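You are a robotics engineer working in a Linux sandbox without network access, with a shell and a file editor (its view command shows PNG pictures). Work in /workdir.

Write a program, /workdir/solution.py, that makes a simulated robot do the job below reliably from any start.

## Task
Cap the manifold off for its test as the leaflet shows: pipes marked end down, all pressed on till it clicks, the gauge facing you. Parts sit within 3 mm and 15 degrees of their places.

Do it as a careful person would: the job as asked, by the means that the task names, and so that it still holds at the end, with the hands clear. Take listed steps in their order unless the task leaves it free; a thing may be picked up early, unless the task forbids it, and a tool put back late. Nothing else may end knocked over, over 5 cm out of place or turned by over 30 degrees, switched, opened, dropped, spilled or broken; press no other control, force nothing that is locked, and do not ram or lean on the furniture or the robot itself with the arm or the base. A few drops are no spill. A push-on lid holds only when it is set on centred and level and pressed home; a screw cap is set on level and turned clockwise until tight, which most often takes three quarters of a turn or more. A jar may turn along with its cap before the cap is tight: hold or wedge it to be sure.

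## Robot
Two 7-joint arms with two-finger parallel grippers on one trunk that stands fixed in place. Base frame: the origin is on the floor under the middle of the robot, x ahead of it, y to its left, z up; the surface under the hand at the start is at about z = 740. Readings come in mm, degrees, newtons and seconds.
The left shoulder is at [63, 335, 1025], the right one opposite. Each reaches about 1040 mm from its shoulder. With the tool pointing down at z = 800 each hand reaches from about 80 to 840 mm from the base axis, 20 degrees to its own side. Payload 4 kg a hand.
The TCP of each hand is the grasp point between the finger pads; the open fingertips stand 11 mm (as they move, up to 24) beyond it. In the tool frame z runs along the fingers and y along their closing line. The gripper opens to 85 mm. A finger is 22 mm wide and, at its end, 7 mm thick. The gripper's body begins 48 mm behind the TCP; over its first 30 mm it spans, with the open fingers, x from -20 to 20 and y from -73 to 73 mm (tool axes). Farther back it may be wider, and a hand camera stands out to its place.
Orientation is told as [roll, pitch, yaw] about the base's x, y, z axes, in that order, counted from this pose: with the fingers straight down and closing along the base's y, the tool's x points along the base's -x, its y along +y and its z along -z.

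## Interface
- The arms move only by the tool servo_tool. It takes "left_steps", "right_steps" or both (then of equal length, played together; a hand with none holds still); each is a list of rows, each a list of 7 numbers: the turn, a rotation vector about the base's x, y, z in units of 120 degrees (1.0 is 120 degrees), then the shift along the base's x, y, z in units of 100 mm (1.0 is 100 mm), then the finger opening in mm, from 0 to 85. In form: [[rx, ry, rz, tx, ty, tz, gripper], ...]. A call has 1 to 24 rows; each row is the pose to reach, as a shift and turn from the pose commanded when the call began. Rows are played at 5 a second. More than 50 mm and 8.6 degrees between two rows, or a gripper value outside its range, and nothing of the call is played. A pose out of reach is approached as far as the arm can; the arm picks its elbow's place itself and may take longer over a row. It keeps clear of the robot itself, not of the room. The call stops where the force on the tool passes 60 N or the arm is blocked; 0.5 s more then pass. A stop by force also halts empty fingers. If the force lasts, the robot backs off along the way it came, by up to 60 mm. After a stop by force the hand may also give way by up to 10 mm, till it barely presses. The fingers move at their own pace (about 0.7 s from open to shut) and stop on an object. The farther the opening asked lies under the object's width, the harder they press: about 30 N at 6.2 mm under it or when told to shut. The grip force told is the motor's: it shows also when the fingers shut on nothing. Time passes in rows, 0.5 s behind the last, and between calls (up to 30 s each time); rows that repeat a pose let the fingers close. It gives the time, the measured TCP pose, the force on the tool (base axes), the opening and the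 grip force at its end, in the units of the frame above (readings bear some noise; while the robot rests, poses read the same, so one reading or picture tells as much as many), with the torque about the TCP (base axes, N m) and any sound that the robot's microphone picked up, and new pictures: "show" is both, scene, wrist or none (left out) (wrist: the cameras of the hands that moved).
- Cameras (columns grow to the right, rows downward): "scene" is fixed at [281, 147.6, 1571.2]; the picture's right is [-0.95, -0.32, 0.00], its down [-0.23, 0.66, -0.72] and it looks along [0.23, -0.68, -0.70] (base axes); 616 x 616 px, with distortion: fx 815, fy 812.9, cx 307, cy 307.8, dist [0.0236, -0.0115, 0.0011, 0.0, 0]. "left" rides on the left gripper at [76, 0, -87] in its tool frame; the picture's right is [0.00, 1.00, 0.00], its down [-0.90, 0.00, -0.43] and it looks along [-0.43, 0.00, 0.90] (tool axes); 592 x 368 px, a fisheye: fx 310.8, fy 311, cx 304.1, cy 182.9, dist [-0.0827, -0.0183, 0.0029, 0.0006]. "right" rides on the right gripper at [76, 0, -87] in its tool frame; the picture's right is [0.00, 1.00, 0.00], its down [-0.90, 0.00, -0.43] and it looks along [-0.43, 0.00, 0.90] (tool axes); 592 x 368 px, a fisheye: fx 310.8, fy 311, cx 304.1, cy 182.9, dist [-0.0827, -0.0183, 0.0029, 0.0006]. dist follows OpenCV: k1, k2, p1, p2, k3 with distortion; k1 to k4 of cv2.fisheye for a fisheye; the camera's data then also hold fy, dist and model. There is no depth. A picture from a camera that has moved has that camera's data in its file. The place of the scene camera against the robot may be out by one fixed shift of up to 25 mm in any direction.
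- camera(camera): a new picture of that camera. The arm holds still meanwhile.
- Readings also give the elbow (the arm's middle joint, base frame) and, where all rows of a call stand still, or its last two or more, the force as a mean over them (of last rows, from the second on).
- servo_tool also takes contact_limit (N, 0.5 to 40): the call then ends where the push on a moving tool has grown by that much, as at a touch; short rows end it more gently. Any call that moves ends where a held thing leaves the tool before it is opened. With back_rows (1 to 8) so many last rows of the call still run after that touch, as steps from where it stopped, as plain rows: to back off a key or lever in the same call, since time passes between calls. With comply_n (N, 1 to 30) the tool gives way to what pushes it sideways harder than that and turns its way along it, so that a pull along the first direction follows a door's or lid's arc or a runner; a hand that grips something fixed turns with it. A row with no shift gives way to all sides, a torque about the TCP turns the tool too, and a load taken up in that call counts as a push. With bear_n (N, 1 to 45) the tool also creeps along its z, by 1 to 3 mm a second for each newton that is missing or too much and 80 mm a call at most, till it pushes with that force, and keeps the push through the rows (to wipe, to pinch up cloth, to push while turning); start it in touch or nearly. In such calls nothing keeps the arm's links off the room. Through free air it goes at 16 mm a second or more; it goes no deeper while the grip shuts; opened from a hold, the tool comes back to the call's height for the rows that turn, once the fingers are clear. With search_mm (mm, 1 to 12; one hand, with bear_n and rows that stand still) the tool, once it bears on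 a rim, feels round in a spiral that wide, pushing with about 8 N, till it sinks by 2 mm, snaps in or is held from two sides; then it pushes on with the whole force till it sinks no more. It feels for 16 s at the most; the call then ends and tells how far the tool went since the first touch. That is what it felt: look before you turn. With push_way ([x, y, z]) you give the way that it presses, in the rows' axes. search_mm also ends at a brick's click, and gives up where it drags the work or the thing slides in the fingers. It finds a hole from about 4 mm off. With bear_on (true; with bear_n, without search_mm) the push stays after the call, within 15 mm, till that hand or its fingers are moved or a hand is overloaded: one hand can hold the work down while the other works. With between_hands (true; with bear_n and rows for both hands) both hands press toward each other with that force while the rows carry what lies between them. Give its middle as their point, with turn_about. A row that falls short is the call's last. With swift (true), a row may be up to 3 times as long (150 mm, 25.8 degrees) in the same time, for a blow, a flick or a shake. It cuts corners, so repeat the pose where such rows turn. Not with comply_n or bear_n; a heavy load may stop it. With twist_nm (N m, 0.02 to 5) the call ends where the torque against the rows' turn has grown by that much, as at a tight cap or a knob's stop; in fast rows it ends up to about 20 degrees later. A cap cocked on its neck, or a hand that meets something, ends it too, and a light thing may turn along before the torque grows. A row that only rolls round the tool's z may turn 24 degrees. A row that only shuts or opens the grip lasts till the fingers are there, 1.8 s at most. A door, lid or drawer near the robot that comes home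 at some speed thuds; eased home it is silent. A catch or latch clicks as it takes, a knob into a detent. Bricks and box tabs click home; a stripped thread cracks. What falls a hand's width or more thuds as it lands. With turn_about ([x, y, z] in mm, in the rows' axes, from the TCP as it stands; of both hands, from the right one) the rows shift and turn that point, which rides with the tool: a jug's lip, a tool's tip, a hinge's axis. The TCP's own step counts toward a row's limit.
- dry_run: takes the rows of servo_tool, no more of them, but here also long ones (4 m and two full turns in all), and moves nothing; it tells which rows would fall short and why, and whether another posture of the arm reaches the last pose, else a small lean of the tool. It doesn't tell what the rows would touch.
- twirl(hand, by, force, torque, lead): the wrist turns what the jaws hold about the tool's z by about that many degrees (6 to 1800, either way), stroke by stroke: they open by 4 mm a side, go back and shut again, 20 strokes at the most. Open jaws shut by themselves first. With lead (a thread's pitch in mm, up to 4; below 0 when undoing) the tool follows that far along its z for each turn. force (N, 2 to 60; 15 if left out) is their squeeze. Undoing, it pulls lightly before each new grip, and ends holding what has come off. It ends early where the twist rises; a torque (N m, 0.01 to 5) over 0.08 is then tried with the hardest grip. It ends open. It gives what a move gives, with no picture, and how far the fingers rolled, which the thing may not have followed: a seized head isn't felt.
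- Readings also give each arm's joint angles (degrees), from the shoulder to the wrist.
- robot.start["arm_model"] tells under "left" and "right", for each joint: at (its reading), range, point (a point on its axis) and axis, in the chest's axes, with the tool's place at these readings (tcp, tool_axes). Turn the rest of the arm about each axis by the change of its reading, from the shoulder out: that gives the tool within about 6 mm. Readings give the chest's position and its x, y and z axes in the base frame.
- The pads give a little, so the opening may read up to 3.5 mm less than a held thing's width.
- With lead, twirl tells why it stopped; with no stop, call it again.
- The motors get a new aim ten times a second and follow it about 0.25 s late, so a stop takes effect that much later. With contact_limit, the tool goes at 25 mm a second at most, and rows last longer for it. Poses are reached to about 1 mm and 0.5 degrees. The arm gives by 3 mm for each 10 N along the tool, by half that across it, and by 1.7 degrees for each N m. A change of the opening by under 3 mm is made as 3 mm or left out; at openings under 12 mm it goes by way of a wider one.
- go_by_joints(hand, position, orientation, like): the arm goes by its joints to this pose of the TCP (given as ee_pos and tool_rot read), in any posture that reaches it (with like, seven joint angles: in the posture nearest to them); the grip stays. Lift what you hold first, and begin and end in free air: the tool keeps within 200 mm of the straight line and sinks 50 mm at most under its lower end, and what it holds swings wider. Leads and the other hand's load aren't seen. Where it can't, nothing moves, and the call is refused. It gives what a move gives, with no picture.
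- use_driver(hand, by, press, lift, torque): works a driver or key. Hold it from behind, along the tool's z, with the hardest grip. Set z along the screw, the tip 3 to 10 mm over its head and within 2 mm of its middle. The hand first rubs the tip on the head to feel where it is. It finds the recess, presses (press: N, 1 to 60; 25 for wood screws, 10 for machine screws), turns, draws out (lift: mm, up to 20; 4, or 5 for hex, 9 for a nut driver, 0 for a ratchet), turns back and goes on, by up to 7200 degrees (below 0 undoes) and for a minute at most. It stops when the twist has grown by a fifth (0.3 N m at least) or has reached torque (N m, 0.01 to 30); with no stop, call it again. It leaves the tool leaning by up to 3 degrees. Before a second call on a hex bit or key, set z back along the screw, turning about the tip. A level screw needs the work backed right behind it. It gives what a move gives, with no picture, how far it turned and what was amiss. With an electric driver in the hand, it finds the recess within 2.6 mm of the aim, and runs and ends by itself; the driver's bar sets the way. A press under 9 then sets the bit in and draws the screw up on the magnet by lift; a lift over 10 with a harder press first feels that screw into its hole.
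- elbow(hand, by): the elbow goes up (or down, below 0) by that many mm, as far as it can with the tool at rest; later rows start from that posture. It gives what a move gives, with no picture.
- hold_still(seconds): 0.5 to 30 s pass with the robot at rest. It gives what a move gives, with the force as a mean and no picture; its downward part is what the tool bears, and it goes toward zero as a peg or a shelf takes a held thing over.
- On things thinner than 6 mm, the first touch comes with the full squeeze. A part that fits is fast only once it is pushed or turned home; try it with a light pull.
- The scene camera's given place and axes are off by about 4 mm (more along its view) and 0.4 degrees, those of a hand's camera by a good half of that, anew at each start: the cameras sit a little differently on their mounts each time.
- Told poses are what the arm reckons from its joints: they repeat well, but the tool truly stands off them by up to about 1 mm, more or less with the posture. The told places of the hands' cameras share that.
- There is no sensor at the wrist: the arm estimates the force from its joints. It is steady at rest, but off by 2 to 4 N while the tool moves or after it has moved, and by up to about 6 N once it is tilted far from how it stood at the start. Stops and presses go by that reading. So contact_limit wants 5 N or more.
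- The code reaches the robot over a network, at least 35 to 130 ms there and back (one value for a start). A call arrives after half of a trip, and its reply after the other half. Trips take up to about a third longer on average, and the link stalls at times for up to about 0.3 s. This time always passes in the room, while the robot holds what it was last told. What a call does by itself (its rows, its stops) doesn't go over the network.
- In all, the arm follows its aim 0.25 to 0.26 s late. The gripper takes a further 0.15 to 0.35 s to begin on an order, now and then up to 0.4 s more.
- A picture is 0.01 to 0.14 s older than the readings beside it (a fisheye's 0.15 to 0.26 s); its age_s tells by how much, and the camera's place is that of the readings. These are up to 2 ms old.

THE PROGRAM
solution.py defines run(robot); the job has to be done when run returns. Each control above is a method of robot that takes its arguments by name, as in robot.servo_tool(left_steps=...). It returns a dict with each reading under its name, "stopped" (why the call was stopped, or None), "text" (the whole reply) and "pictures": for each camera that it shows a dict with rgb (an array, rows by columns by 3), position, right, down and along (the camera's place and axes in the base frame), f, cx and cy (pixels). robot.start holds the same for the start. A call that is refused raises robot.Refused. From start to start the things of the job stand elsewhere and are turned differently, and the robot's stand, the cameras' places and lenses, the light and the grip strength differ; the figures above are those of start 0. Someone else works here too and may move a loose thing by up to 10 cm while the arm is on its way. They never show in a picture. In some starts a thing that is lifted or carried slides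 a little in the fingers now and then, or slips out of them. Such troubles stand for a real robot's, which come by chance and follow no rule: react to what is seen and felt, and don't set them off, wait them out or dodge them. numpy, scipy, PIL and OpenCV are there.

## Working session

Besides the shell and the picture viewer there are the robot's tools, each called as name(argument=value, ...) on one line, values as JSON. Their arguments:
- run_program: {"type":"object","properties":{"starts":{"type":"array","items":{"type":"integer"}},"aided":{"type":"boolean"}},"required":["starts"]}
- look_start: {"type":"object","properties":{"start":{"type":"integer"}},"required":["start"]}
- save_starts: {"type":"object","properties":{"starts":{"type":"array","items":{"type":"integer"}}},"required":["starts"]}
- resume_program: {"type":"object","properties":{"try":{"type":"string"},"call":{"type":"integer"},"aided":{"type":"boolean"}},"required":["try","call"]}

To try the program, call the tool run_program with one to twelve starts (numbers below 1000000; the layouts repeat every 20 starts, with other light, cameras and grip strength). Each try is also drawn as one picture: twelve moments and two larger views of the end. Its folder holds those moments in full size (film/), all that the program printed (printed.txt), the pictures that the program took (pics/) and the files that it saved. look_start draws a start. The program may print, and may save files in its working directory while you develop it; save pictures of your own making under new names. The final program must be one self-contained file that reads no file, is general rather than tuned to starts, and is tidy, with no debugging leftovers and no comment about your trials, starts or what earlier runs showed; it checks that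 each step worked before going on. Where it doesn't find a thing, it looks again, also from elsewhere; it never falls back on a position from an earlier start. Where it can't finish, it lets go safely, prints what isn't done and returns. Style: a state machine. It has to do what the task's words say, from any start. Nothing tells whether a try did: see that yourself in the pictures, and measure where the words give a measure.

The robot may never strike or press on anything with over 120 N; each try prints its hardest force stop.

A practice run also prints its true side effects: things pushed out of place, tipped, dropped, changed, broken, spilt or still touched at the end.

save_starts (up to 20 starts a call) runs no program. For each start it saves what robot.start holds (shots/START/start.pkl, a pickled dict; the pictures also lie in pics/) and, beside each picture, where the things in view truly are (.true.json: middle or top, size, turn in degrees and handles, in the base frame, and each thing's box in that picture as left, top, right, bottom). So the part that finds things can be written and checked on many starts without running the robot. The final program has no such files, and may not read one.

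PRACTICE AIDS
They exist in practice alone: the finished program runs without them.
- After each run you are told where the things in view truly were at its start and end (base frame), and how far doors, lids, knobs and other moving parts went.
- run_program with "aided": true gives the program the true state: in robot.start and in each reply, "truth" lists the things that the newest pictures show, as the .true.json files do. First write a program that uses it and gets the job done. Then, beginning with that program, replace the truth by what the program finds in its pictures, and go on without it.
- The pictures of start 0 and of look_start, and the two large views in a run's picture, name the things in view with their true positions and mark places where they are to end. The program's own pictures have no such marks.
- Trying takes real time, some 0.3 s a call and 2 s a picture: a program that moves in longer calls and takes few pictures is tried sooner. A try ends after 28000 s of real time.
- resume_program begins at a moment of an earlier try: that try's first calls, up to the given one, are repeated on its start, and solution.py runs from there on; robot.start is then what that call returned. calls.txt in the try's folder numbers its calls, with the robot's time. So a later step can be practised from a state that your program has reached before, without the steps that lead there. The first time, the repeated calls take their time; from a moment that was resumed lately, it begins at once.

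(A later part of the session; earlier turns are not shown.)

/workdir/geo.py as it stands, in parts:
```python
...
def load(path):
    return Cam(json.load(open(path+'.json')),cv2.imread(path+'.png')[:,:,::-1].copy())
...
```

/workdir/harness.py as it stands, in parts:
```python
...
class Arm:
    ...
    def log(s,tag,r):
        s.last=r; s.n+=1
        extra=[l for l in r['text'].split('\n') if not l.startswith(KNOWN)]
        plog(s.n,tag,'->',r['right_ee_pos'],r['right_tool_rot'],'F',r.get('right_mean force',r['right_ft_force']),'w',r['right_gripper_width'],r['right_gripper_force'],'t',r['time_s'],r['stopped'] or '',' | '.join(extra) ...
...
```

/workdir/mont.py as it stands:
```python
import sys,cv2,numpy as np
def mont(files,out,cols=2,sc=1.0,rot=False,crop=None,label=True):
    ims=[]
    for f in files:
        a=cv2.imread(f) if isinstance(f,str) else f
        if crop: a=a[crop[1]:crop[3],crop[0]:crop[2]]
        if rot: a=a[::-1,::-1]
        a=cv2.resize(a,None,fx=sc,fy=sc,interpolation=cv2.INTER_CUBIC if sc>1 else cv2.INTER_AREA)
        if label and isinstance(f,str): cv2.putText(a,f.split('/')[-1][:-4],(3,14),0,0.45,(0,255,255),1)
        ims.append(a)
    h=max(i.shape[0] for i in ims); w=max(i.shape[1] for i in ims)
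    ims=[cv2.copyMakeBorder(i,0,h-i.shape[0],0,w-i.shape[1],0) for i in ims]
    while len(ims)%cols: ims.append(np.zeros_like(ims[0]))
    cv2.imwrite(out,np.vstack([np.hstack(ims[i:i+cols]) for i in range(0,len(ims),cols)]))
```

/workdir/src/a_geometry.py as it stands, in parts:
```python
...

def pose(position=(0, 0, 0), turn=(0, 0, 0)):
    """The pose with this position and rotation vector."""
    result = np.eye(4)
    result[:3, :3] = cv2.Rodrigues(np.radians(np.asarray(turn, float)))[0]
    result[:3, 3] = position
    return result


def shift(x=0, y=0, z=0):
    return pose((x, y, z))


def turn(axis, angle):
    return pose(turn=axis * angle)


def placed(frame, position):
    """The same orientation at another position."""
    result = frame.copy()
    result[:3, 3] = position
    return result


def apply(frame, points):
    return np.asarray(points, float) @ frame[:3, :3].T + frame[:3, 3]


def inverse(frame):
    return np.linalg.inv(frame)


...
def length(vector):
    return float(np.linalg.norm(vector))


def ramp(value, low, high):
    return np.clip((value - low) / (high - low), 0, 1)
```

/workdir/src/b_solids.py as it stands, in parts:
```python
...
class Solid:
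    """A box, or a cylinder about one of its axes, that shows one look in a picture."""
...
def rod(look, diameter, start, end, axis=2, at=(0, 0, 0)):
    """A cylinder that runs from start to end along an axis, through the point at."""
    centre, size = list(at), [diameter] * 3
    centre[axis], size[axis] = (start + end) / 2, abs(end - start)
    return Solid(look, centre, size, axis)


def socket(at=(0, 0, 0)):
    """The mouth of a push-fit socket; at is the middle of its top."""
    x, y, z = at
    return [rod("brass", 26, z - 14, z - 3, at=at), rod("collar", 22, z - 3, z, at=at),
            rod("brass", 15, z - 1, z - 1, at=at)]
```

```bash
cd /workdir && cat > src/c_models.py <<'E'
OUTLET_COLOURS = ("red", "yellow", "green", "blue")  # from the gauge's port on, as in the leaflet
OUTLETS = [(50, y, 78.5) for y in (56, 1, -54, -109)]  # the manifold's frame lies on the bench,
SPINDLES = [(0, y, 71) for _, y, _ in OUTLETS]         # under its bar, with y along it
PORT = (0, 112, 78)
MOUTHS = np.array(OUTLETS + [PORT], float)


def manifold_solids():
    solids = [Solid("plate", (20, -2.5, 2), (106, 316, 4), flat=True), *socket(PORT),
              rod("brass", 26, 45, 64, at=PORT)]
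    for start, end in ((-140, -82), (-82, -27), (-27, 28), (28, 84), (84, 142)):
        solids.append(rod("brass", 29, start, end, axis=1, at=(0, 0, 45)))
    for y in (-82, 84):
        solids.append(Solid(None, (0, y, 20), (24, 12, 32)))
    for outlet, spindle in zip(OUTLETS, SPINDLES):
        solids += [*socket(outlet), rod("brass", 26, 34, 64.5, at=outlet),
                   rod("brass", 20, 12, 38, axis=0, at=(0, outlet[1], 45)),
                   rod("brass", 20, 55, 62, at=spindle), rod("brass", 9, 62, 71, at=spindle)]
    return solids


def solids_of(kind, colour=None):
    """A thing's shape. A part's frame lies in its middle, with z up when it stands upright."""
    if kind == "handle":
        return [Solid(colour, (0, 0, 0), (14, 14, 20)), Solid(colour, (0, 0, -2), (42, 6, 14))]
    if kind == "pipe":
        return [rod(colour, 15, -42.5, 42.5)]
    if kind == "liner":
        return [rod("white", 11, -11.5, 9.5), rod("white", 15, 9.5, 11.5), rod("hole", 7, 11.5, 11.5)]
    if kind == "stop end":
        return [rod("brass", 26, -11.5, 14.5), rod("collar", 22, -14.5, -11.5),
                rod("brass", 15, -13.5, -13.5)]
    if kind == "gauge":  # it faces along -x
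        dial = (0, 0, 17)
        return [rod("brass", 15, -42, -8), rod("black", 49, -7, 11, axis=0, at=dial),
                rod(None, 50, -12, -7, axis=0, at=dial), rod("light", 43, -12, -12, axis=0, at=dial)]
    if kind == "manifold":
        return manifold_solids()
    if kind == "socket":
        return socket()
    if kind == "rack":
        return [Solid("wood", (0, 0, 7), (200, 84, 14), flat=True)]
    if kind == "block":
        return [Solid("wood", (0, 0, 10), (40, 40, 20), flat=True)]
    raise ValueError(kind)


class Body:
    """A thing in the room: its shape and where it is believed to be."""

    def __init__(self, kind, colour=None, frame=np.eye(4)):
        self.kind, self.colour, self.frame = kind, colour, frame
        self.solids = solids_of(kind, colour)
        self.corners = np.vstack([solid.corners for solid in self.solids])
        self.floor = -np.inf  # what lies below this height is hidden in a holder

    def __str__(self):
        return f"{self.colour} {self.kind}" if self.colour else self.kind

    @property
    def position(self):
        return self.frame[:3, 3]

    def distance(self, points):
        local = apply(inverse(self.frame), points)
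        return np.min([solid.distance(local) for solid in self.solids], axis=0)


def loft(*sections):
    """Points all over a shape given by its cross-sections (z, x from, x to, y from, y to)."""
    points = []
    for first, second in zip(sections, sections[1:]):
        spacing = 4 if first[0] > -30 else 10
        for z, x0, x1, y0, y1 in np.linspace(first, second, 2 + int(abs(first[0] - second[0]) / spacing)):
            xs, ys = (np.linspace(a, b, 2 + int(abs(b - a) / spacing)) for a, b in ((x0, x1), (y0, y1)))
            points += [(x, y, z) for x in xs for y in (y0, y1)] + [(x, y, z) for x in (x0, x1) for y in ys]
    return np.array(points)


def fingertip(opening):
    """How far the fingertips stand beyond the tool's point."""
    return np.interp(opening, (0, 30, 50, 70, 85), (24, 23.5, 21, 16.5, 11))


@lru_cache(maxsize=None)
def finger_pieces(opening):
    """The fingers at this opening as convex clouds of points, in the tool's frame."""
    tip, inner = fingertip(opening), opening / 2
    pad = loft((tip, -11, 11, inner, inner + 7), (tip - 36, -11, 11, inner, inner + 9))
    link = loft((tip - 36, -14, 14, inner + 3, inner + 12), (tip - 51, -15, 15, inner + 3, inner + 31),
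                (-70, -20, 20, 8, min(73, inner + 55)), (-90, -20, 20, 8, 66))
    return [piece * (1, side, 1) for piece in (pad, link) for side in (1, -1)]


PALM = loft((-48, -20, 20, -20, 20), (-78, -22, 22, -30, 30), (-84, -36, 36, -36, 36),
            (-150, -40, 40, -40, 40), (-300, -44, 44, -44, 44))
ATTACHMENTS = np.vstack([loft((-72, 70, 85, -20, 20), (-90, 40, 102, -20, 20), (-118, 40, 95, -20, 20)),
                         loft((-125, 40, 90, -30, 30), (-190, 40, 90, -30, 30)),
                         loft((-74, -62, -36, -20, 20), (-128, -62, -36, -20, 20))])


@lru_cache(maxsize=None)
def hand_points(opening):
    return np.vstack([*finger_pieces(opening), PALM, ATTACHMENTS])


E
cat > src/d_vision.py <<'E'
# --------------------------------------------------------------------------------- vision

HUES = {"red": (5, 14), "yellow": (50, 8), "green": (140, 40), "blue": (217, 30)}  # middle, spread
ALIKE = ({"brass", "yellow", "wood"}, {"black", "plate", "collar"}, {"white", "light"})


class Picture:
    """A picture of the hand's fisheye camera, and what its pixels look like."""

    def __init__(self, data, tool, opening, balance, mount):
        axes = Rotation.from_matrix(np.array([data["right"], data["down"], data["along"]]).T)
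        self.told = pose(data["position"], axes.as_rotvec(degrees=True))
        self.camera = self.told @ mount
        self.focal = np.array([data["f"], data["fy"]])
        self.centre = np.array([data["cx"], data["cy"]])
        self.distortion = np.array([*data["dist"][::-1], 1.0])
        self.rgb = (data["rgb"] / balance[:3]).astype(np.float32)
        self.brightness = balance[3]
        self.looks = {}
        rows, columns = np.indices(self.rgb.shape[:2])
        usable = np.hypot(columns - self.centre[0], rows - self.centre[1]) < 0.48 * self.rgb.shape[1]
        fingers = np.zeros(usable.shape, np.uint8)
        for piece in finger_pieces(round(opening)):
            pixels = self.project(apply(tool, piece[piece[:, 2] > -72]), told=True)
            cv2.fillConvexPoly(fingers, cv2.convexHull(pixels.round().astype(np.int32)), 1)
        self.usable = (usable & (cv2.dilate(fingers, np.ones((15, 15))) == 0)).astype(np.float32)

    @property
    def eye(self):
        return self.camera[:3, 3]

    def project(self, points, told=False):
        local = apply(inverse(self.told if told else self.camera), points)
        radius = np.hypot(local[..., 0], local[..., 1]) + 1e-9
        angle = np.minimum(np.arctan2(radius, local[..., 2]), 1.4)
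        bent = angle * np.polyval(self.distortion, angle ** 2)
        return local[..., :2] * (bent / radius)[..., None] * self.focal + self.centre

    def ray(self, pixel):
        offset = (np.asarray(pixel) - self.centre) / self.focal
        angle = bent = length(offset) + 1e-9
        for _ in range(15):
            angle = bent / np.polyval(self.distortion, angle ** 2)
        return self.camera[:3, :3] @ [*(offset / bent * np.sin(angle)), np.cos(angle)]

    def look(self, name):
        """For each pixel, from 0 to 1, how well it agrees with this look."""
        if name not in self.looks:
            self.looks[name] = self.classify(name).astype(np.float32)
        return self.looks[name]

    def classify(self, name):
        high, low = self.rgb.max(2), self.rgb.min(2)
        saturation = (high - low) / (high + 8)
        hue = cv2.cvtColor(self.rgb, cv2.COLOR_RGB2HSV)[..., 0]

        def near(middle, spread):
            return ramp(np.abs((hue - middle + 180) % 360 - 180), 1.4 * spread, 0.6 * spread)

        if name in HUES:
            return near(*HUES[name]) * ramp(saturation, 0.15, 0.7)
        if name in ("brass", "wood"):
            return near(42, 30) * ramp(saturation, 0.12, 0.5)
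        if name == "collar":
            return 1 - self.look("brass")
        if name == "black":
            return ramp(high / self.brightness, 0.55, 0.2)
        if name == "light":
            return ramp(low / self.brightness, 0.2, 0.55)
        if name == "white":
            around = cv2.medianBlur(np.clip(low, 0, 255).astype(np.uint8), 61).astype(np.float32)
            return ramp((low - around) / np.maximum(1.5 * self.brightness - around, 30), 0.1, 0.9)
        if name == "hole":
            return 1 - self.look("white")
        raise ValueError(name)


def colour_balance(rgb):
    """The colour cast and the brightness of the grey bench, which fills most of a picture."""
    pixels = rgb[(rgb.mean(2) > 45) & (rgb.max(2) < 245)].astype(float)
    grey = pixels.mean(1, keepdims=True)
    return np.append(np.median(pixels / grey, axis=0), np.median(grey))


class Window:
    """The surroundings of a body in a picture, seen anew as by a pinhole camera aimed at it.

    Each pixel holds, for each look of the body, what is gained by covering it with that look.
    Pixels that other things hide, or could be mistaken in, count for nothing.
    """

    def __init__(self, picture, body, others, pixel=0.3, margin=10):
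        self.picture, self.body = picture, body
        corners = apply(body.frame, body.corners)
        ahead = corners.mean(0) - picture.eye
        self.range = length(ahead)
        self.axes = Rotation.align_vectors([ahead, picture.camera[:3, 0]], [Z, X], [1e3, 1])[0].as_matrix()
        self.focal, self.origin = self.range / pixel, np.zeros(2)
        spots = self.project(corners)
        self.origin = spots.min(0) - margin / pixel
        width, height = np.minimum(np.ceil(np.ptp(spots, axis=0) + 2 * margin / pixel), 900).astype(int)
        self.size = (height, width)
        grid = np.indices(self.size)[::-1].transpose(1, 2, 0)
        self.source = picture.project(picture.eye + self.ray(grid)).astype(np.float32)
        self.looks = sorted({solid.look for solid in body.solids} - {None})
        usable = self.sample(picture.usable)
        masks = self.masks(others, 3 / pixel)
        self.weights = [usable * (mask == 0) for mask in masks]
        self.gains = [(2 * self.sample(picture.look(look)) - 1) * weight
                      for look, weight in zip(self.looks, self.weights)]

    def sample(self, image):
        return cv2.remap(image, self.source, None, cv2.INTER_LINEAR)

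    def project(self, points):
        local = (points - self.picture.eye) @ self.axes
        return self.focal * local[:, :2] / np.maximum(local[:, 2:], 20) - self.origin

    def ray(self, spots):
        return np.append((spots + self.origin) / self.focal, np.ones_like(spots[..., :1]), -1) @ self.axes.T

    def fill(self, canvas, spots, value):
        hull = cv2.convexHull((np.clip(spots, -8000, 8000) * 16).astype(np.int32))
        cv2.fillConvexPoly(canvas, hull, value, shift=4)

    def masks(self, others, border):
        masks = [np.zeros(self.size, np.uint8) for _ in self.looks]
        for other in others:
            for solid in other.solids:
                hides = not solid.flat and length(apply(other.frame, solid.centre) - self.picture.eye) < self.range
                spots = self.project(apply(other.frame, solid.corners))
                for look, mask in zip(self.looks, masks):
                    if hides or alike(look, solid.look):
                        self.fill(mask, spots, 1)
        return [cv2.dilate(mask, np.ones((int(border) | 1,) * 2)) for mask in masks]

    def draw(self, frame):
        """The body at this pose, each pixel marked with its look's number (from 1 on)."""
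        canvas = np.zeros(self.size, np.uint8)
        eye = (self.picture.eye - frame[:3, 3]) @ frame[:3, :3]
        for solid in sorted(self.body.solids, key=lambda solid: -length(solid.centre - eye)):
            if not solid.flat:
                corners = apply(frame, solid.corners)
                corners[:, 2] = np.maximum(corners[:, 2], self.body.floor)
                self.fill(canvas, self.project(corners), self.looks.index(solid.look) + 1 if solid.look else 0)
        return canvas

    def score(self, frame):
        canvas = self.draw(frame)
        return sum(float(gain[canvas == number].sum()) for number, gain in enumerate(self.gains, 1))


def alike(look, other):
    if look == "collar":
        return False
    return look == other or any(look in group and other in group for group in ALIKE)


SHIFTS, TURNS = np.eye(6)[:3], np.eye(6)[3:]


def refine(windows, frame, ways, step=2.0):
    """Moves a pose along the given ways (shift, turn) till the body covers its looks best."""
    ways = np.array(ways, float)

    def moved(amounts):
        change = amounts @ ways
        return placed(pose(turn=change[3:]) @ frame, frame[:3, 3] + change[:3])

    def total(amounts):
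        return sum(window.score(moved(amounts)) for window in windows)

    amounts = np.zeros(len(ways))
    best = total(amounts)
    for _ in range(60):
        before = amounts
        for change in np.eye(len(ways)) * step:
            for trial in (amounts + change, amounts - change):
                score = total(trial)
                if score > best:
                    best, amounts = score, trial
                    break
        if amounts is before:
            step /= 2
            if step < 0.1:
                break
    return moved(amounts), best


E
cat > vt.py <<'E'
import glob,pickle,sys,time
exec(''.join(open(f).read() for f in sorted(glob.glob('/workdir/src/[a-y]_*.py'))))
from mont import mont
R0=np.diag([-1.,1,-1])
def toolpose(r):
    T=np.eye(4); T[:3,:3]=Rotation.from_euler('xyz',r['right_tool_rot'],degrees=True).as_matrix()@R0; T[:3,3]=r['right_ee_pos']; return T
def views(s,run='011'): return pickle.load(open(f'/workdir/runs/{run}_start{s}/views.pkl','rb'))
def pic(r,bal,mount=np.eye(4)): return Picture(r['pictures']['right'],toolpose(r),r['right_gripper_width'],bal,mount)
def overlay(p,bodies,sc=2,col=(255,0,255),usable=False):
    a=np.clip(p.rgb,0,255).astype(np.uint8)[:,:,::-1].copy()
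    if usable: a[p.usable==0]=a[p.usable==0]//2+np.array([0,60,0],np.uint8)
    a=cv2.resize(a,None,fx=sc,fy=sc,interpolation=cv2.INTER_CUBIC)
    for b in bodies:
        for s in b.solids:
            c=apply(b.frame,s.corners)
            if s.axis is None:
                for i in range(8):
                    for j in range(i):
                        if bin(i^j).count('1')==1:
                            uv=(p.project(np.linspace(c[i],c[j],12))+.5)*sc-.5
                            cv2.polylines(a,[(uv*16).astype(np.int32)],False,col,1,cv2.LINE_AA,4)
            else:
                uv=(p.project(c)+.5)*sc-.5
                cv2.polylines(a,[cv2.convexHull((uv*16).astype(np.int32))],True,col,1,cv2.LINE_AA,4)
    return a
def showwin(w,frame,sc=1):
    a=np.clip(w.sample(w.picture.rgb),0,255).astype(np.uint8)[:,:,::-1].copy()
    c=w.draw(frame); e=(c!=np.roll(c,1,0))|(c!=np.roll(c,1,1))
    a=a.copy(); a[w.weights[0]<.5]//=2; a[e]=(255,0,255)
    return cv2.resize(a,None,fx=sc,fy=sc,interpolation=cv2.INTER_NEAREST)
E
cat > t1.py <<'E'
from vt import *
MAN=shift(583,-544,740)
out={}
for s in (3,4,7,8):
    T=views(s); bal=colour_balance(T['s0']['pictures']['right']['rgb'])
    obs=[]; ims=[]; t=time.time()
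    for tag in ('m0','m1','m2','m3','m4','m5','m6'):
        p=pic(T[tag],bal)
        for i,m in enumerate(MOUTHS):
            b=Body('socket',frame=MAN@shift(*m))
            d=b.position-p.eye
            if np.degrees(np.arccos(-d[2]/length(d)))>50: continue
            w=Window(p,b,[],0.25,6)
            if w.weights[0].mean()<0.9: continue
            f,sc=refine([w],b.frame,SHIFTS[:2],1)
            obs.append((p,i,f[:3,3],tag)); ims.append(showwin(w,f))
    def res(x):
        M=pose(x[:3],x[3:6]); P=MAN@pose(x[6:9],(0,0,x[9])); r=[]
        for p,i,pt,tag in obs:
            seen=apply(inverse(p.told),pt); want=apply(inverse(p.told@M),apply(P,MOUTHS[i]))
            r+=list((seen/length(seen)-want/length(want))*length(want)/0.25)
        return np.array(r+list(x[:3]/2)+list(x[3:6]/.25))
    x=least_squares(res,np.zeros(10),loss='soft_l1').x
    r=res(x)[:-6].reshape(-1,3)*.25
    print(s,len(obs),x.round(2),'rms',np.sqrt((r**2).sum(1).mean()).round(2),round(time.time()-t,1))
    print({tag:np.round(np.linalg.norm(r[[o[3]==tag for o in obs]],axis=1),1).tolist() for tag in ('m0','m1','m2','m3','m4','m5','m6')})
    out[s]=pose(x[:3],x[3:6])
    if s==8: mont(ims,'v/a.png',9)
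pickle.dump(out,open('mounts.pkl','wb'))
E
python3 t1.py
```

```text
3 27 [ 2.25  0.26 -0.56  0.49  0.12 -0.14  0.39 -0.09  3.13  0.13] rms 1.2 0.6
{'m0': [0.4, 5.4, 0.4, 0.1, 0.9], 'm1': [0.6, 0.6, 0.1, 1.6], 'm2': [0.0, 0.3, 0.4, 0.1], 'm3': [0.4, 0.2, 0.5, 0.8], 'm4': [], 'm5': [0.6, 0.7, 0.4, 0.6, 1.1], 'm6': [0.5, 0.3, 0.2, 0.4, 0.6]}
4 27 [-0.2   1.93 -2.57  0.37 -0.06 -0.2   0.84 -0.1   5.71  0.02] rms 0.9 0.5
{'m0': [0.3, 0.2, 0.3, 0.8, 1.1], 'm1': [0.2, 0.5, 0.5, 1.9], 'm2': [0.2, 0.1, 0.0, 2.6], 'm3': [0.1, 0.9, 0.2, 2.2], 'm4': [], 'm5': [0.9, 0.9, 0.6, 0.1, 0.8], 'm6': [0.5, 0.3, 0.4, 0.3, 0.4]}
7 27 [ 0.15  2.59  0.74 -0.06  0.19 -0.03  0.04 -0.2   2.76  0.28] rms 0.51 0.5
{'m0': [0.3, 0.3, 0.2, 0.7, 0.7], 'm1': [0.6, 0.4, 0.1, 1.1], 'm2': [0.1, 0.2, 0.3, 0.7], 'm3': [0.2, 0.5, 0.2, 0.1], 'm4': [], 'm5': [1.0, 0.6, 0.4, 0.3, 0.8], 'm6': [0.4, 0.3, 0.8, 0.1, 0.5]}
8 27 [ 1.9   0.19  1.1   0.24  0.06  0.01 -0.31 -0.24  1.56  0.09] rms 0.48 0.5
{'m0': [0.3, 0.2, 0.1, 0.5, 0.9], 'm1': [0.6, 0.6, 0.3, 0.9], 'm2': [0.3, 0.3, 0.1, 0.5], 'm3': [0.3, 0.3, 0.4, 0.3], 'm4': [], 'm5': [0.4, 0.1, 0.7, 0.5, 1.1], 'm6': [0.4, 0.1, 0.3, 0.4, 0.1]}
```

View /workdir/v/a.png

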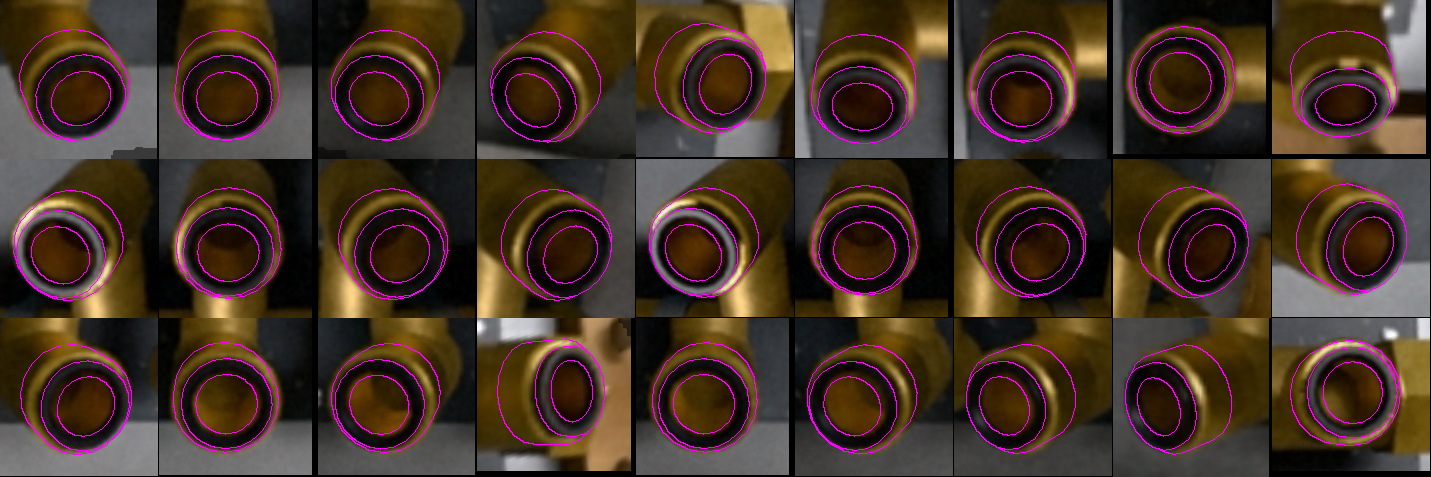

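```bash
cd /workdir && cat > t2.py <<'E'
from vt import *
MAN=shift(583,-544,740)
M=pickle.load(open('mounts.pkl','rb'))
ims=[]
for s in (3,4,8):
    T=views(s); bal=colour_balance(T['s0']['pictures']['right']['rgb'])
    rows=[[],[]]
    for tag,i in (('m0',1),('m0',3),('m1',2),('m2',0),('m2',3),('m3',1),('m5',2),('m6',4)):
        p=pic(T[tag],bal,M[s])
        b=Body('socket',frame=MAN@shift(*MOUTHS[i]))
        w=Window(p,b,[],0.2,5)
        rgb=w.sample(p.rgb)
        rows[0].append(np.clip(rgb*1.6,0,255).astype(np.uint8)[:,:,::-1].copy())
        rows[1].append(cv2.cvtColor((w.sample(p.look('brass'))*255).astype(np.uint8),cv2.COLOR_GRAY2BGR))
    ims+=rows[0]+rows[1]
mont(ims,'v/a.png',8)
E
python3 t2.py
```

```text
(no output)
```

View /workdir/v/a.png

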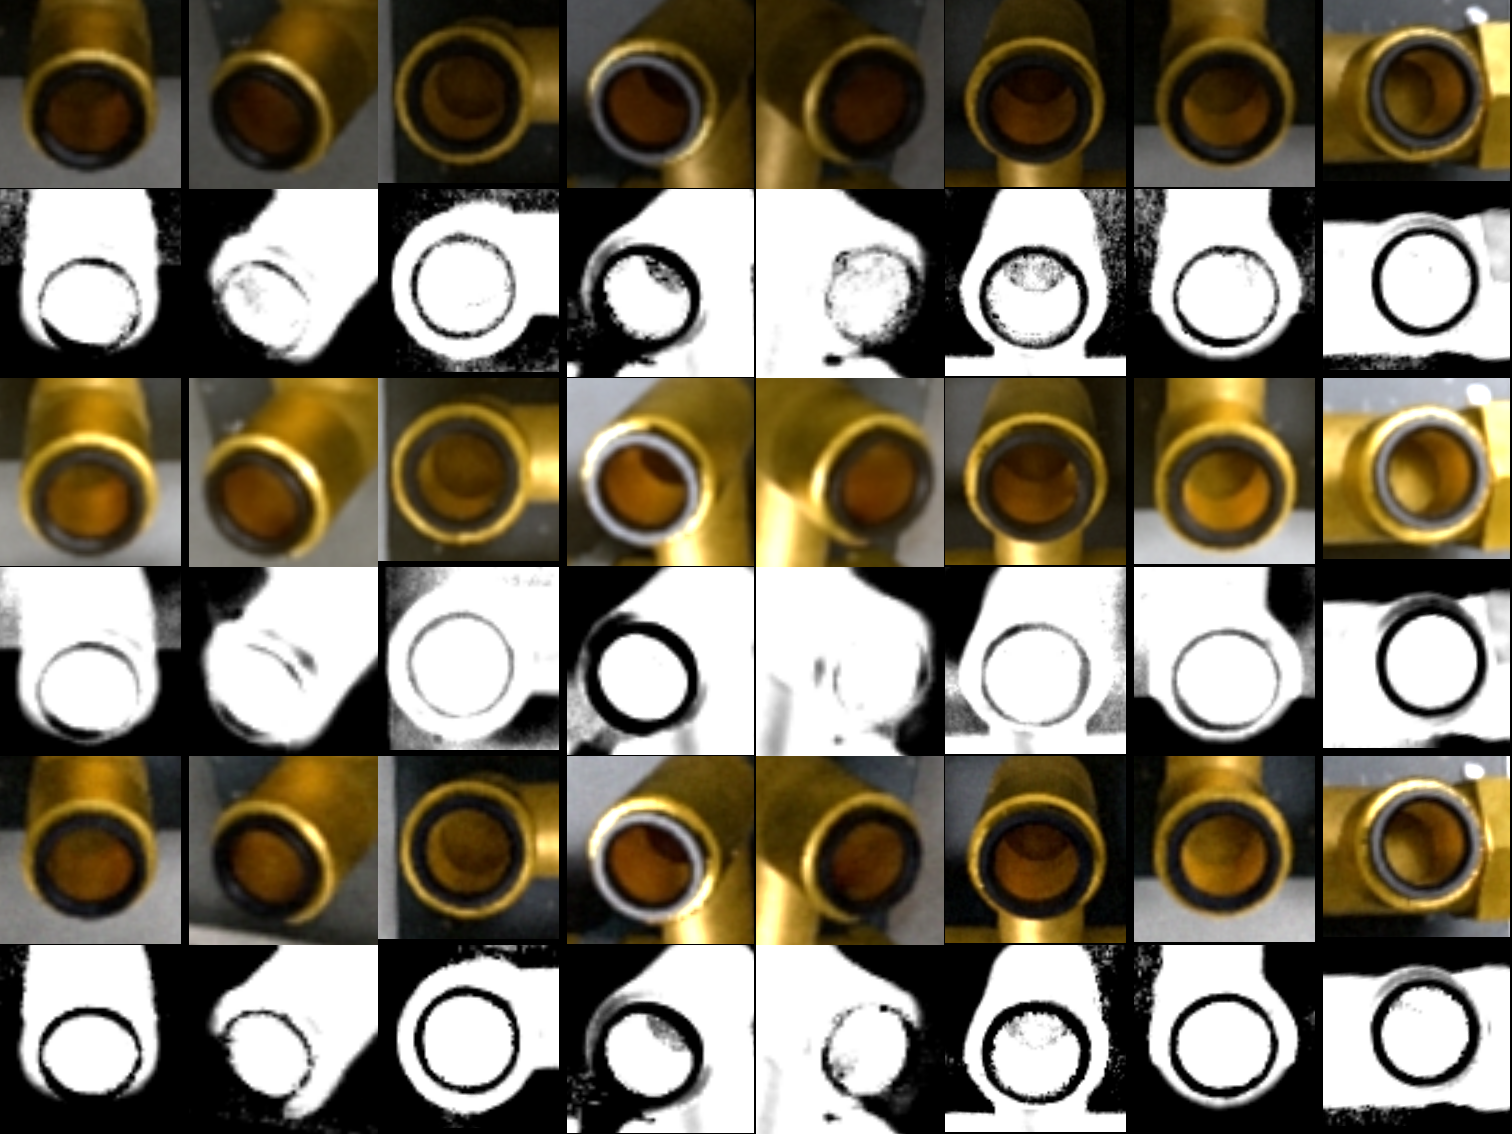

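```bash
cd /workdir && cat > t3.py <<'E'
from vt import *
import vt
MAN=shift(583,-544,740)
def run(mode,h,ro,ri,zb,portz=78,verbose=False):
    def cl(self,name):
        v=(self.rgb[...,0]-self.rgb[...,2])/self.brightness
        if mode=='lin': p=ramp(v,0.05,0.45)
        elif mode=='sqrt':
            v=np.sqrt(np.maximum(v,0)+.05); v=cv2.GaussianBlur(v,(0,0),.6); p=.5+2*(v-cv2.GaussianBlur(v,(0,0),2.5))
        elif mode=='dog':
            v=cv2.GaussianBlur(v,(0,0),.6); p=.5+2*(v-cv2.GaussianBlur(v,(0,0),2.5))
        elif mode=='log':
            v=np.log(np.maximum(v,0)+.15); v=cv2.GaussianBlur(v,(0,0),.6); p=.5+(v-cv2.GaussianBlur(v,(0,0),2.5))
        elif mode=='ringonly':
            v=np.sqrt(np.maximum(v,0)+.05); v=cv2.GaussianBlur(v,(0,0),.6); p=.5+2*(v-cv2.GaussianBlur(v,(0,0),2.5))
            if name=='brass': return 0*p+.5
        return p if name=='brass' else 1-p
    Picture.classify=cl
    vt.socket=lambda at=(0,0,0):[rod("brass", 26, - 14,  - h), rod("collar", 2*ro,  - h, 0),rod("brass", 2*ri, -zb, -zb)]
    MO=MOUTHS.copy(); MO[4,2]=portz
    print(mode,h,ro,ri,zb)
    M0=pickle.load(open('mounts.pkl','rb'))
    for s in (3,4,7,8):
        T=views(s); bal=colour_balance(T['s0']['pictures']['right']['rgb'])
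        obs=[]
        for tag in ('m0','m1','m2','m3','m4','m5','m6'):
            p=pic(T[tag],bal,M0[s])
            for i,m in enumerate(MO):
                b=Body('socket',frame=MAN@shift(*m)@shift(z=1.5))
                d=b.position-p.eye
                if np.degrees(np.arccos(-d[2]/length(d)))>52: continue
                w=Window(p,b,[],0.2,6)
                if w.weights[0].mean()<0.9: continue
                f,sc=refine([w],b.frame,SHIFTS[:2],1)
                obs.append((p,i,apply(inverse(p.camera),f[:3,3]),tag))
        def res(x):
            M=pose(x[:3],x[3:6]); P=MAN@pose(x[6:9],(0,0,x[9])); r=[]
            for p,i,seen,tag in obs:
                want=apply(inverse(p.told@M),apply(P,MO[i]+(x[10:13] if i==4 else 0)))
                r+=list((seen/length(seen)-want/length(want))*length(want)/0.25)
            return np.array(r+list(x[:3]/2)+list(x[3:6]/.25))
        x=least_squares(res,np.zeros(13),loss='soft_l1').x
        r=res(x)[:-6].reshape(-1,3)*.25
        print('  ',s,len(obs),' '.join('%5.2f'%v for v in x),'rms',np.sqrt((r**2).sum(1).mean()).round(2))
        if verbose: print({tag:np.round(np.linalg.norm(r[[o[3]==tag for o in obs]],axis=1),1).tolist() for tag in ('m0','m1','m2','m3','m4','m5','m6')})
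for mode in ('lin','dog','sqrt','log','ringonly'):
    run(mode,2,11,7.7,0.9)
E
python3 t3.py
```

```text
lin 2 11 7.7 0.9
   3 28  2.99 -0.51 -0.21  0.33 -0.09 -0.15  0.43 -0.10  1.18  0.16  0.30  0.10 -1.61 rms 0.27
   4 29  0.30  0.16 -1.19  0.07 -0.20 -0.20  0.98 -0.15  2.26  0.11  0.02  0.32 -1.70 rms 0.31
   7 29  0.76  1.68  1.37 -0.24 -0.00 -0.04  0.12 -0.22  0.56  0.32  0.06 -0.09 -1.34 rms 0.29
   8 28  1.96  0.74  1.25  0.41  0.06  0.02 -0.31 -0.12  0.35  0.09  0.13  0.20 -1.40 rms 0.27
dog 2 11 7.7 0.9
   3 28  2.80 -0.29 -0.39  0.36 -0.04 -0.15  0.49 -0.08  0.90  0.18  0.32  0.08 -1.02 rms 0.23
   4 29  0.29  0.23 -1.04  0.10 -0.21 -0.17  0.92 -0.17  1.77  0.13  0.18  0.42 -1.47 rms 0.3
   7 29  0.57  1.63  1.57 -0.24  0.05 -0.03  0.09 -0.28 -0.03  0.37  0.25 -0.08 -0.80 rms 0.26
   8 28  1.90  0.90  1.21  0.45  0.08  0.01 -0.32 -0.20 -0.01  0.14  0.26  0.41 -1.00 rms 0.26
sqrt 2 11 7.7 0.9
   3 28  2.86 -0.32 -0.39  0.34 -0.06 -0.15  0.51 -0.04  1.18  0.16  0.21 -0.08 -1.00 rms 0.24
   4 29  0.33  0.32 -1.19  0.11 -0.21 -0.16  0.92 -0.16  2.13  0.13  0.14  0.41 -1.50 rms 0.33
   7 29  0.65  1.86  1.38 -0.19  0.02 -0.03  0.10 -0.27  0.41  0.36  0.18 -0.01 -1.05 rms 0.26
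   8 28  1.94  0.63  1.34  0.39  0.06  0.03 -0.31 -0.15  0.11  0.08  0.12  0.27 -1.04 rms 0.28
log 2 11 7.7 0.9
   3 28  2.79 -0.35 -0.42  0.33 -0.04 -0.14  0.53 -0.08  1.27  0.17  0.22 -0.03 -1.09 rms 0.23
   4 29  0.31  0.16 -1.06  0.08 -0.21 -0.17  0.93 -0.17  2.13  0.15  0.10  0.25 -1.42 rms 0.36
   7 29  0.67  1.89  1.32 -0.20  0.02 -0.05  0.11 -0.28  0.62  0.38  0.20 -0.03 -1.16 rms 0.25
   8 28  1.88  0.60  1.37  0.39  0.07  0.03 -0.30 -0.16  0.15  0.08  0.11  0.18 -0.98 rms 0.25
ringonly 2 11 7.7 0.9
   3 28  2.72 -0.42 -0.32  0.32 -0.02 -0.13  0.48 -0.04  1.01  0.15  0.24 -0.18 -0.83 rms 0.22
   4 29  0.19  0.26 -1.10  0.08 -0.18 -0.13  0.90 -0.11  2.12  0.07  0.11  0.19 -1.16 rms 0.32
   7 29  0.54  1.95  1.39 -0.18  0.05 -0.00  0.11 -0.23  0.42  0.32  0.22 -0.20 -0.78 rms 0.26
   8 28  1.86  1.10  0.90  0.43  0.09  0.04 -0.25 -0.15  0.65  0.09  0.20  0.09 -0.84 rms 0.24
```

```bash
cd /workdir && python3 - <<'E'
import re
p='src/d_vision.py'; s=open(p).read()
s=s.replace("saturation = (high - low) / (high + 8)","tint = (high - low) / (0.3 * high + 0.7 * self.brightness)")
s=s.replace("ramp(saturation, 0.15, 0.7)","ramp(tint, 0.08, 0.5)").replace("ramp(saturation, 0.12, 0.5)","ramp(tint, 0.08, 0.5)")
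open(p,'w').write(s)
p='src/b_solids.py'; s=open(p).read()
s=s.replace('''rod("brass", 26, z - 14, z - 3, at=at), rod("collar", 22, z - 3, z, at=at),
            rod("brass", 15, z - 1, z - 1, at=at)]''','''rod("brass", 26, z - 14, z - 2, at=at), rod("collar", 22, z - 2, z, at=at),
            rod("brass", 15.4, z - 0.9, z - 0.9, at=at)]''')
open(p,'w').write(s)
p='src/c_models.py'; s=open(p).read()
s=s.replace("PORT = (0, 112, 78)","PORT = (0, 112, 77.5)")
open(p,'w').write(s)
E
python3 t1.py | grep rms; cat > t4.py <<'E'
from vt import *
MAN=shift(583,-544,740)
M=pickle.load(open('mounts.pkl','rb'))
s=8;T=views(s); bal=colour_balance(T['s0']['pictures']['right']['rgb'])
B=[Body('manifold',frame=MAN),Body('rack',frame=shift(585,-310,740)),Body('block',frame=shift(585,-765,740)),Body('gauge',frame=shift(585,-765,788))]
ims=[overlay(pic(T[t],bal,M[s]),B,usable=True) for t in ('m4','m2','m1','r0')]
mont([i[:600] for i in ims],'v/a.png',2,0.8)
E
python3 t4.py
```

```text
3 27 [ 2.68 -0.75 -0.42  0.25  0.02 -0.13  0.48 -0.12  1.08  0.16] rms 0.34 0.5
4 27 [-0.06 -0.3  -0.96 -0.   -0.11 -0.11  0.92 -0.15  1.8   0.08] rms 0.35 0.5
7 27 [ 0.49  1.61  1.27 -0.25  0.09 -0.05  0.16 -0.31  0.3   0.36] rms 0.34 0.5
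8 27 [ 1.85  0.29  1.14  0.25  0.09  0.01 -0.25 -0.15  0.12  0.1 ] rms 0.33 0.5
```

View /workdir/v/a.png

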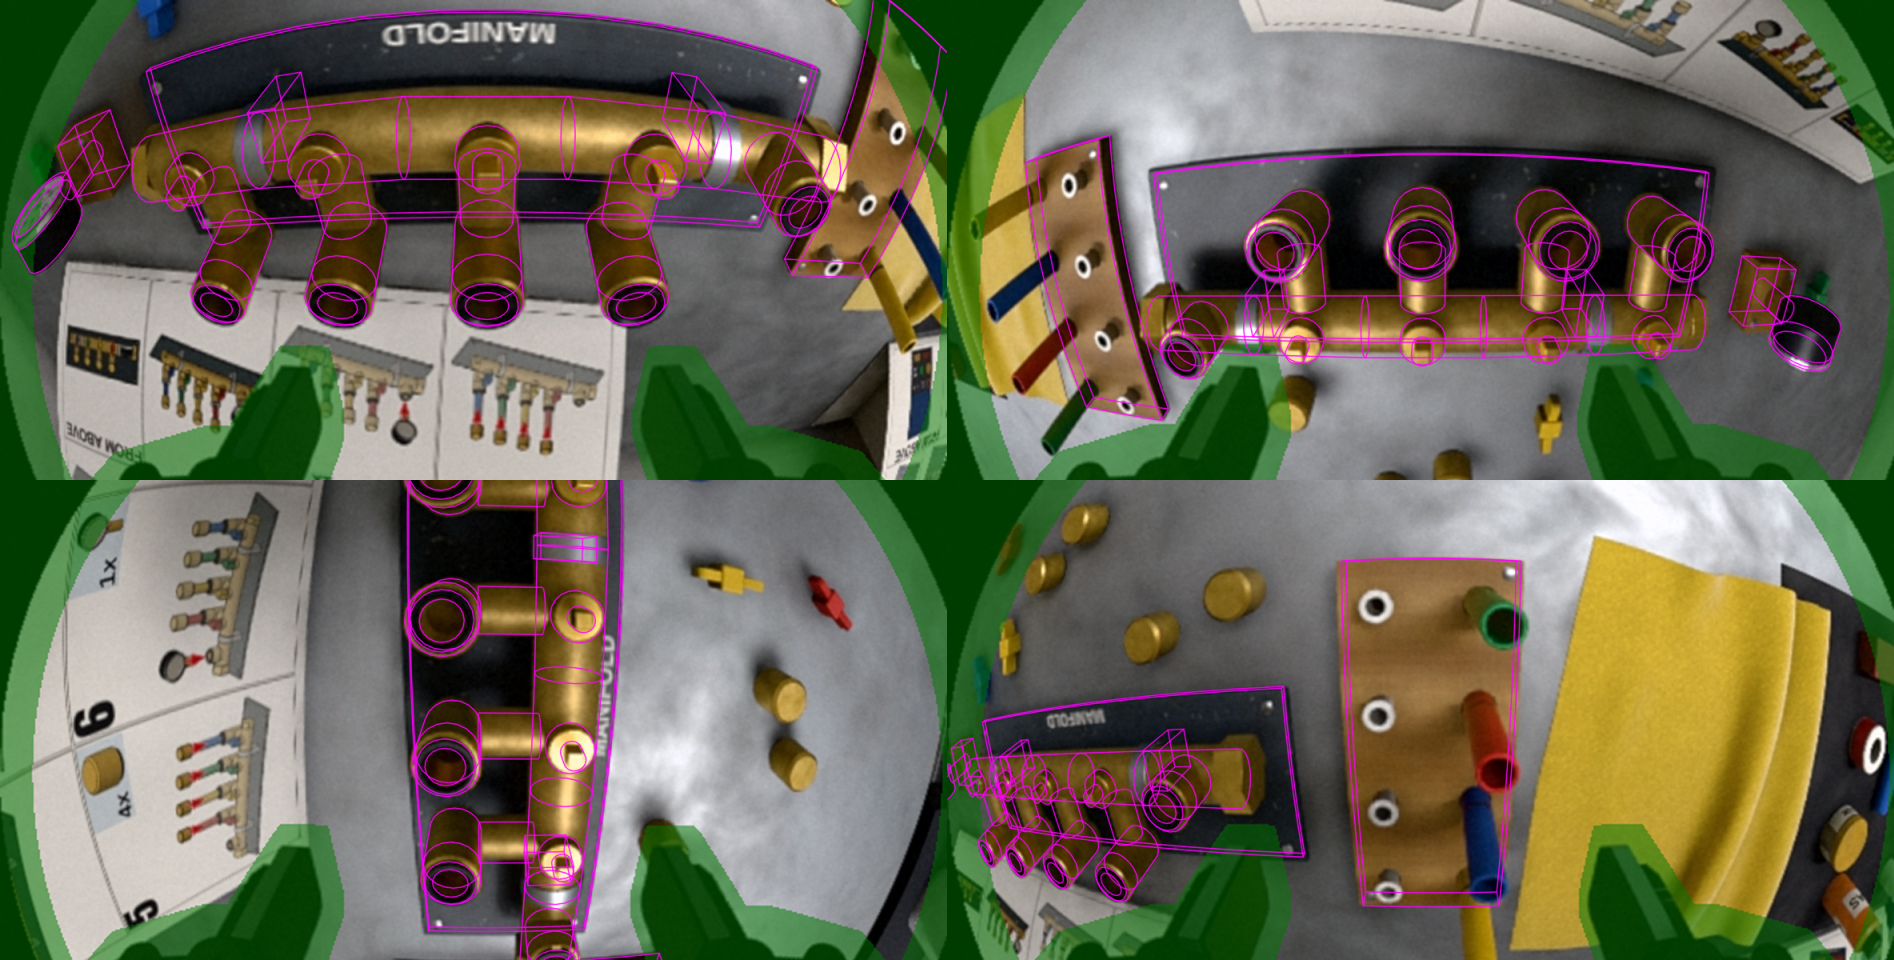

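```bash
cd /workdir && python3 - <<'E'
p='src/c_models.py'; s=open(p).read()
a=s.index('def manifold_solids'); b=s.index('def solids_of')
s=s[:a]+'''def manifold_solids():
    solids = [Solid("plate", (20.5, -2.5, 2), (110, 319, 4), flat=True), *socket(PORT),
              rod("brass", 26, 42, 64, at=PORT)]
    bar = (0, 0, 42)
    for start, end in ((-128, -82), (-82, -27), (-27, 28), (28, 84), (84, 128)):
        solids.append(rod("brass", 30, start, end, axis=1, at=bar))
    for end in (-1, 1):
        solids += [rod("brass", 37, 128 * end, 143 * end, axis=1, at=bar),
                   Solid(None, (0, 83 * end, 20), (26, 12, 32))]
    for outlet, spindle in zip(OUTLETS, SPINDLES):
        solids += [*socket(outlet), rod("brass", 26, 30, 64.5, at=outlet),
                   rod("brass", 20, 12, 38, axis=0, at=(0, outlet[1], 42)),
                   rod("brass", 20, 55, 62, at=spindle), rod("brass", 9, 62, 71, at=spindle)]
    return solids


'''+s[b:]
s=s.replace("(200, 84, 14)","(200, 88, 14)")
open(p,'w').write(s)
E
cat >> vt.py <<'E'
import json
CAMT=np.eye(4); CAMT[:3,:3]=Rotation.from_matrix(np.array([[0,1,0],[-.902,0,-.431],[-.431,0,.902]]).T).as_matrix(); CAMT[:3,3]=(76,0,-87)
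def filepic(path,opening=85,bal=None,mount=np.eye(4)):
    d=json.load(open(path+'.json')); d['rgb']=cv2.imread(path+'.png')[:,:,::-1].copy()
    if bal is None: bal=colour_balance(cv2.imread(path.rsplit('/',1)[0]+'/000_right.png')[:,:,::-1])
    C=np.eye(4); C[:3,:3]=np.array([d['right'],d['down'],d['along']]).T; C[:3,3]=d['position']
    p=Picture(d,C@inverse(CAMT),opening,bal,mount); p.tool=C@inverse(CAMT); return p
E
cat > t5.py <<'E'
from vt import *
d='runs/010_start11/pics/'
ims=[]
def show(b,pics,ways=np.eye(6)[[0,1,2,5]],others=[]):
    W=[Window(p,b,others,0.25,12) for p in pics]
    f,sc=refine(W,b.frame,ways,3); print(b,f[:3,3].round(1),Rotation.from_matrix(f[:3,:3]).as_euler('xyz',degrees=True).round(1))
    for w in W: ims.append(showwin(w,f))
show(Body('handle','red',pose((361,-596,750),(0,0,-41))),[filepic(d+n+'_right') for n in ('031','033','006')])
show(Body('stop end',None,pose((346,-431,753),(0,0,108))@turn(X,90)),[filepic(d+n+'_right') for n in ('056','057','060')],np.eye(6))
blk=Body('block',frame=shift(585,-765,740))
g=Body('gauge',None,shift(585,-765,788)); g.floor=760
show(g,[filepic(d+n+'_right',70) for n in ('012','013','014')],others=[blk,Body('manifold',frame=shift(583,-544,740))])
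show(Body('gauge',None,shift(350,-800,782)),[filepic(d+n+'_right',70) for n in ('027','044')])
p=filepic(d+'023_right',48)
show(Body('gauge',None,shift(349.5,-800.4,891)),[p],np.eye(6)[[2]])
p=filepic(d+'051_right',26)
show(Body('stop end',None,shift(442,-398.2,887)),[p],np.eye(6)[[2]])
mont(ims,'v/a.png',5)
E
python3 t5.py
```

```text
red handle [ 361.8 -596.   753.8] [  0.    0.  -41.4]
stop end [ 341.5 -431.   753.4] [ 94.9   2.7 108.9]
gauge [ 585.4 -764.4  788.8] [ 0.   0.  -0.4]
gauge [ 349.8 -800.2  782.8] [0. 0. 0.]
gauge [ 349.5 -800.4  892.5] [0. 0. 0.]
stop end [ 442.  -398.2  890.2] [0. 0. 0.]
```

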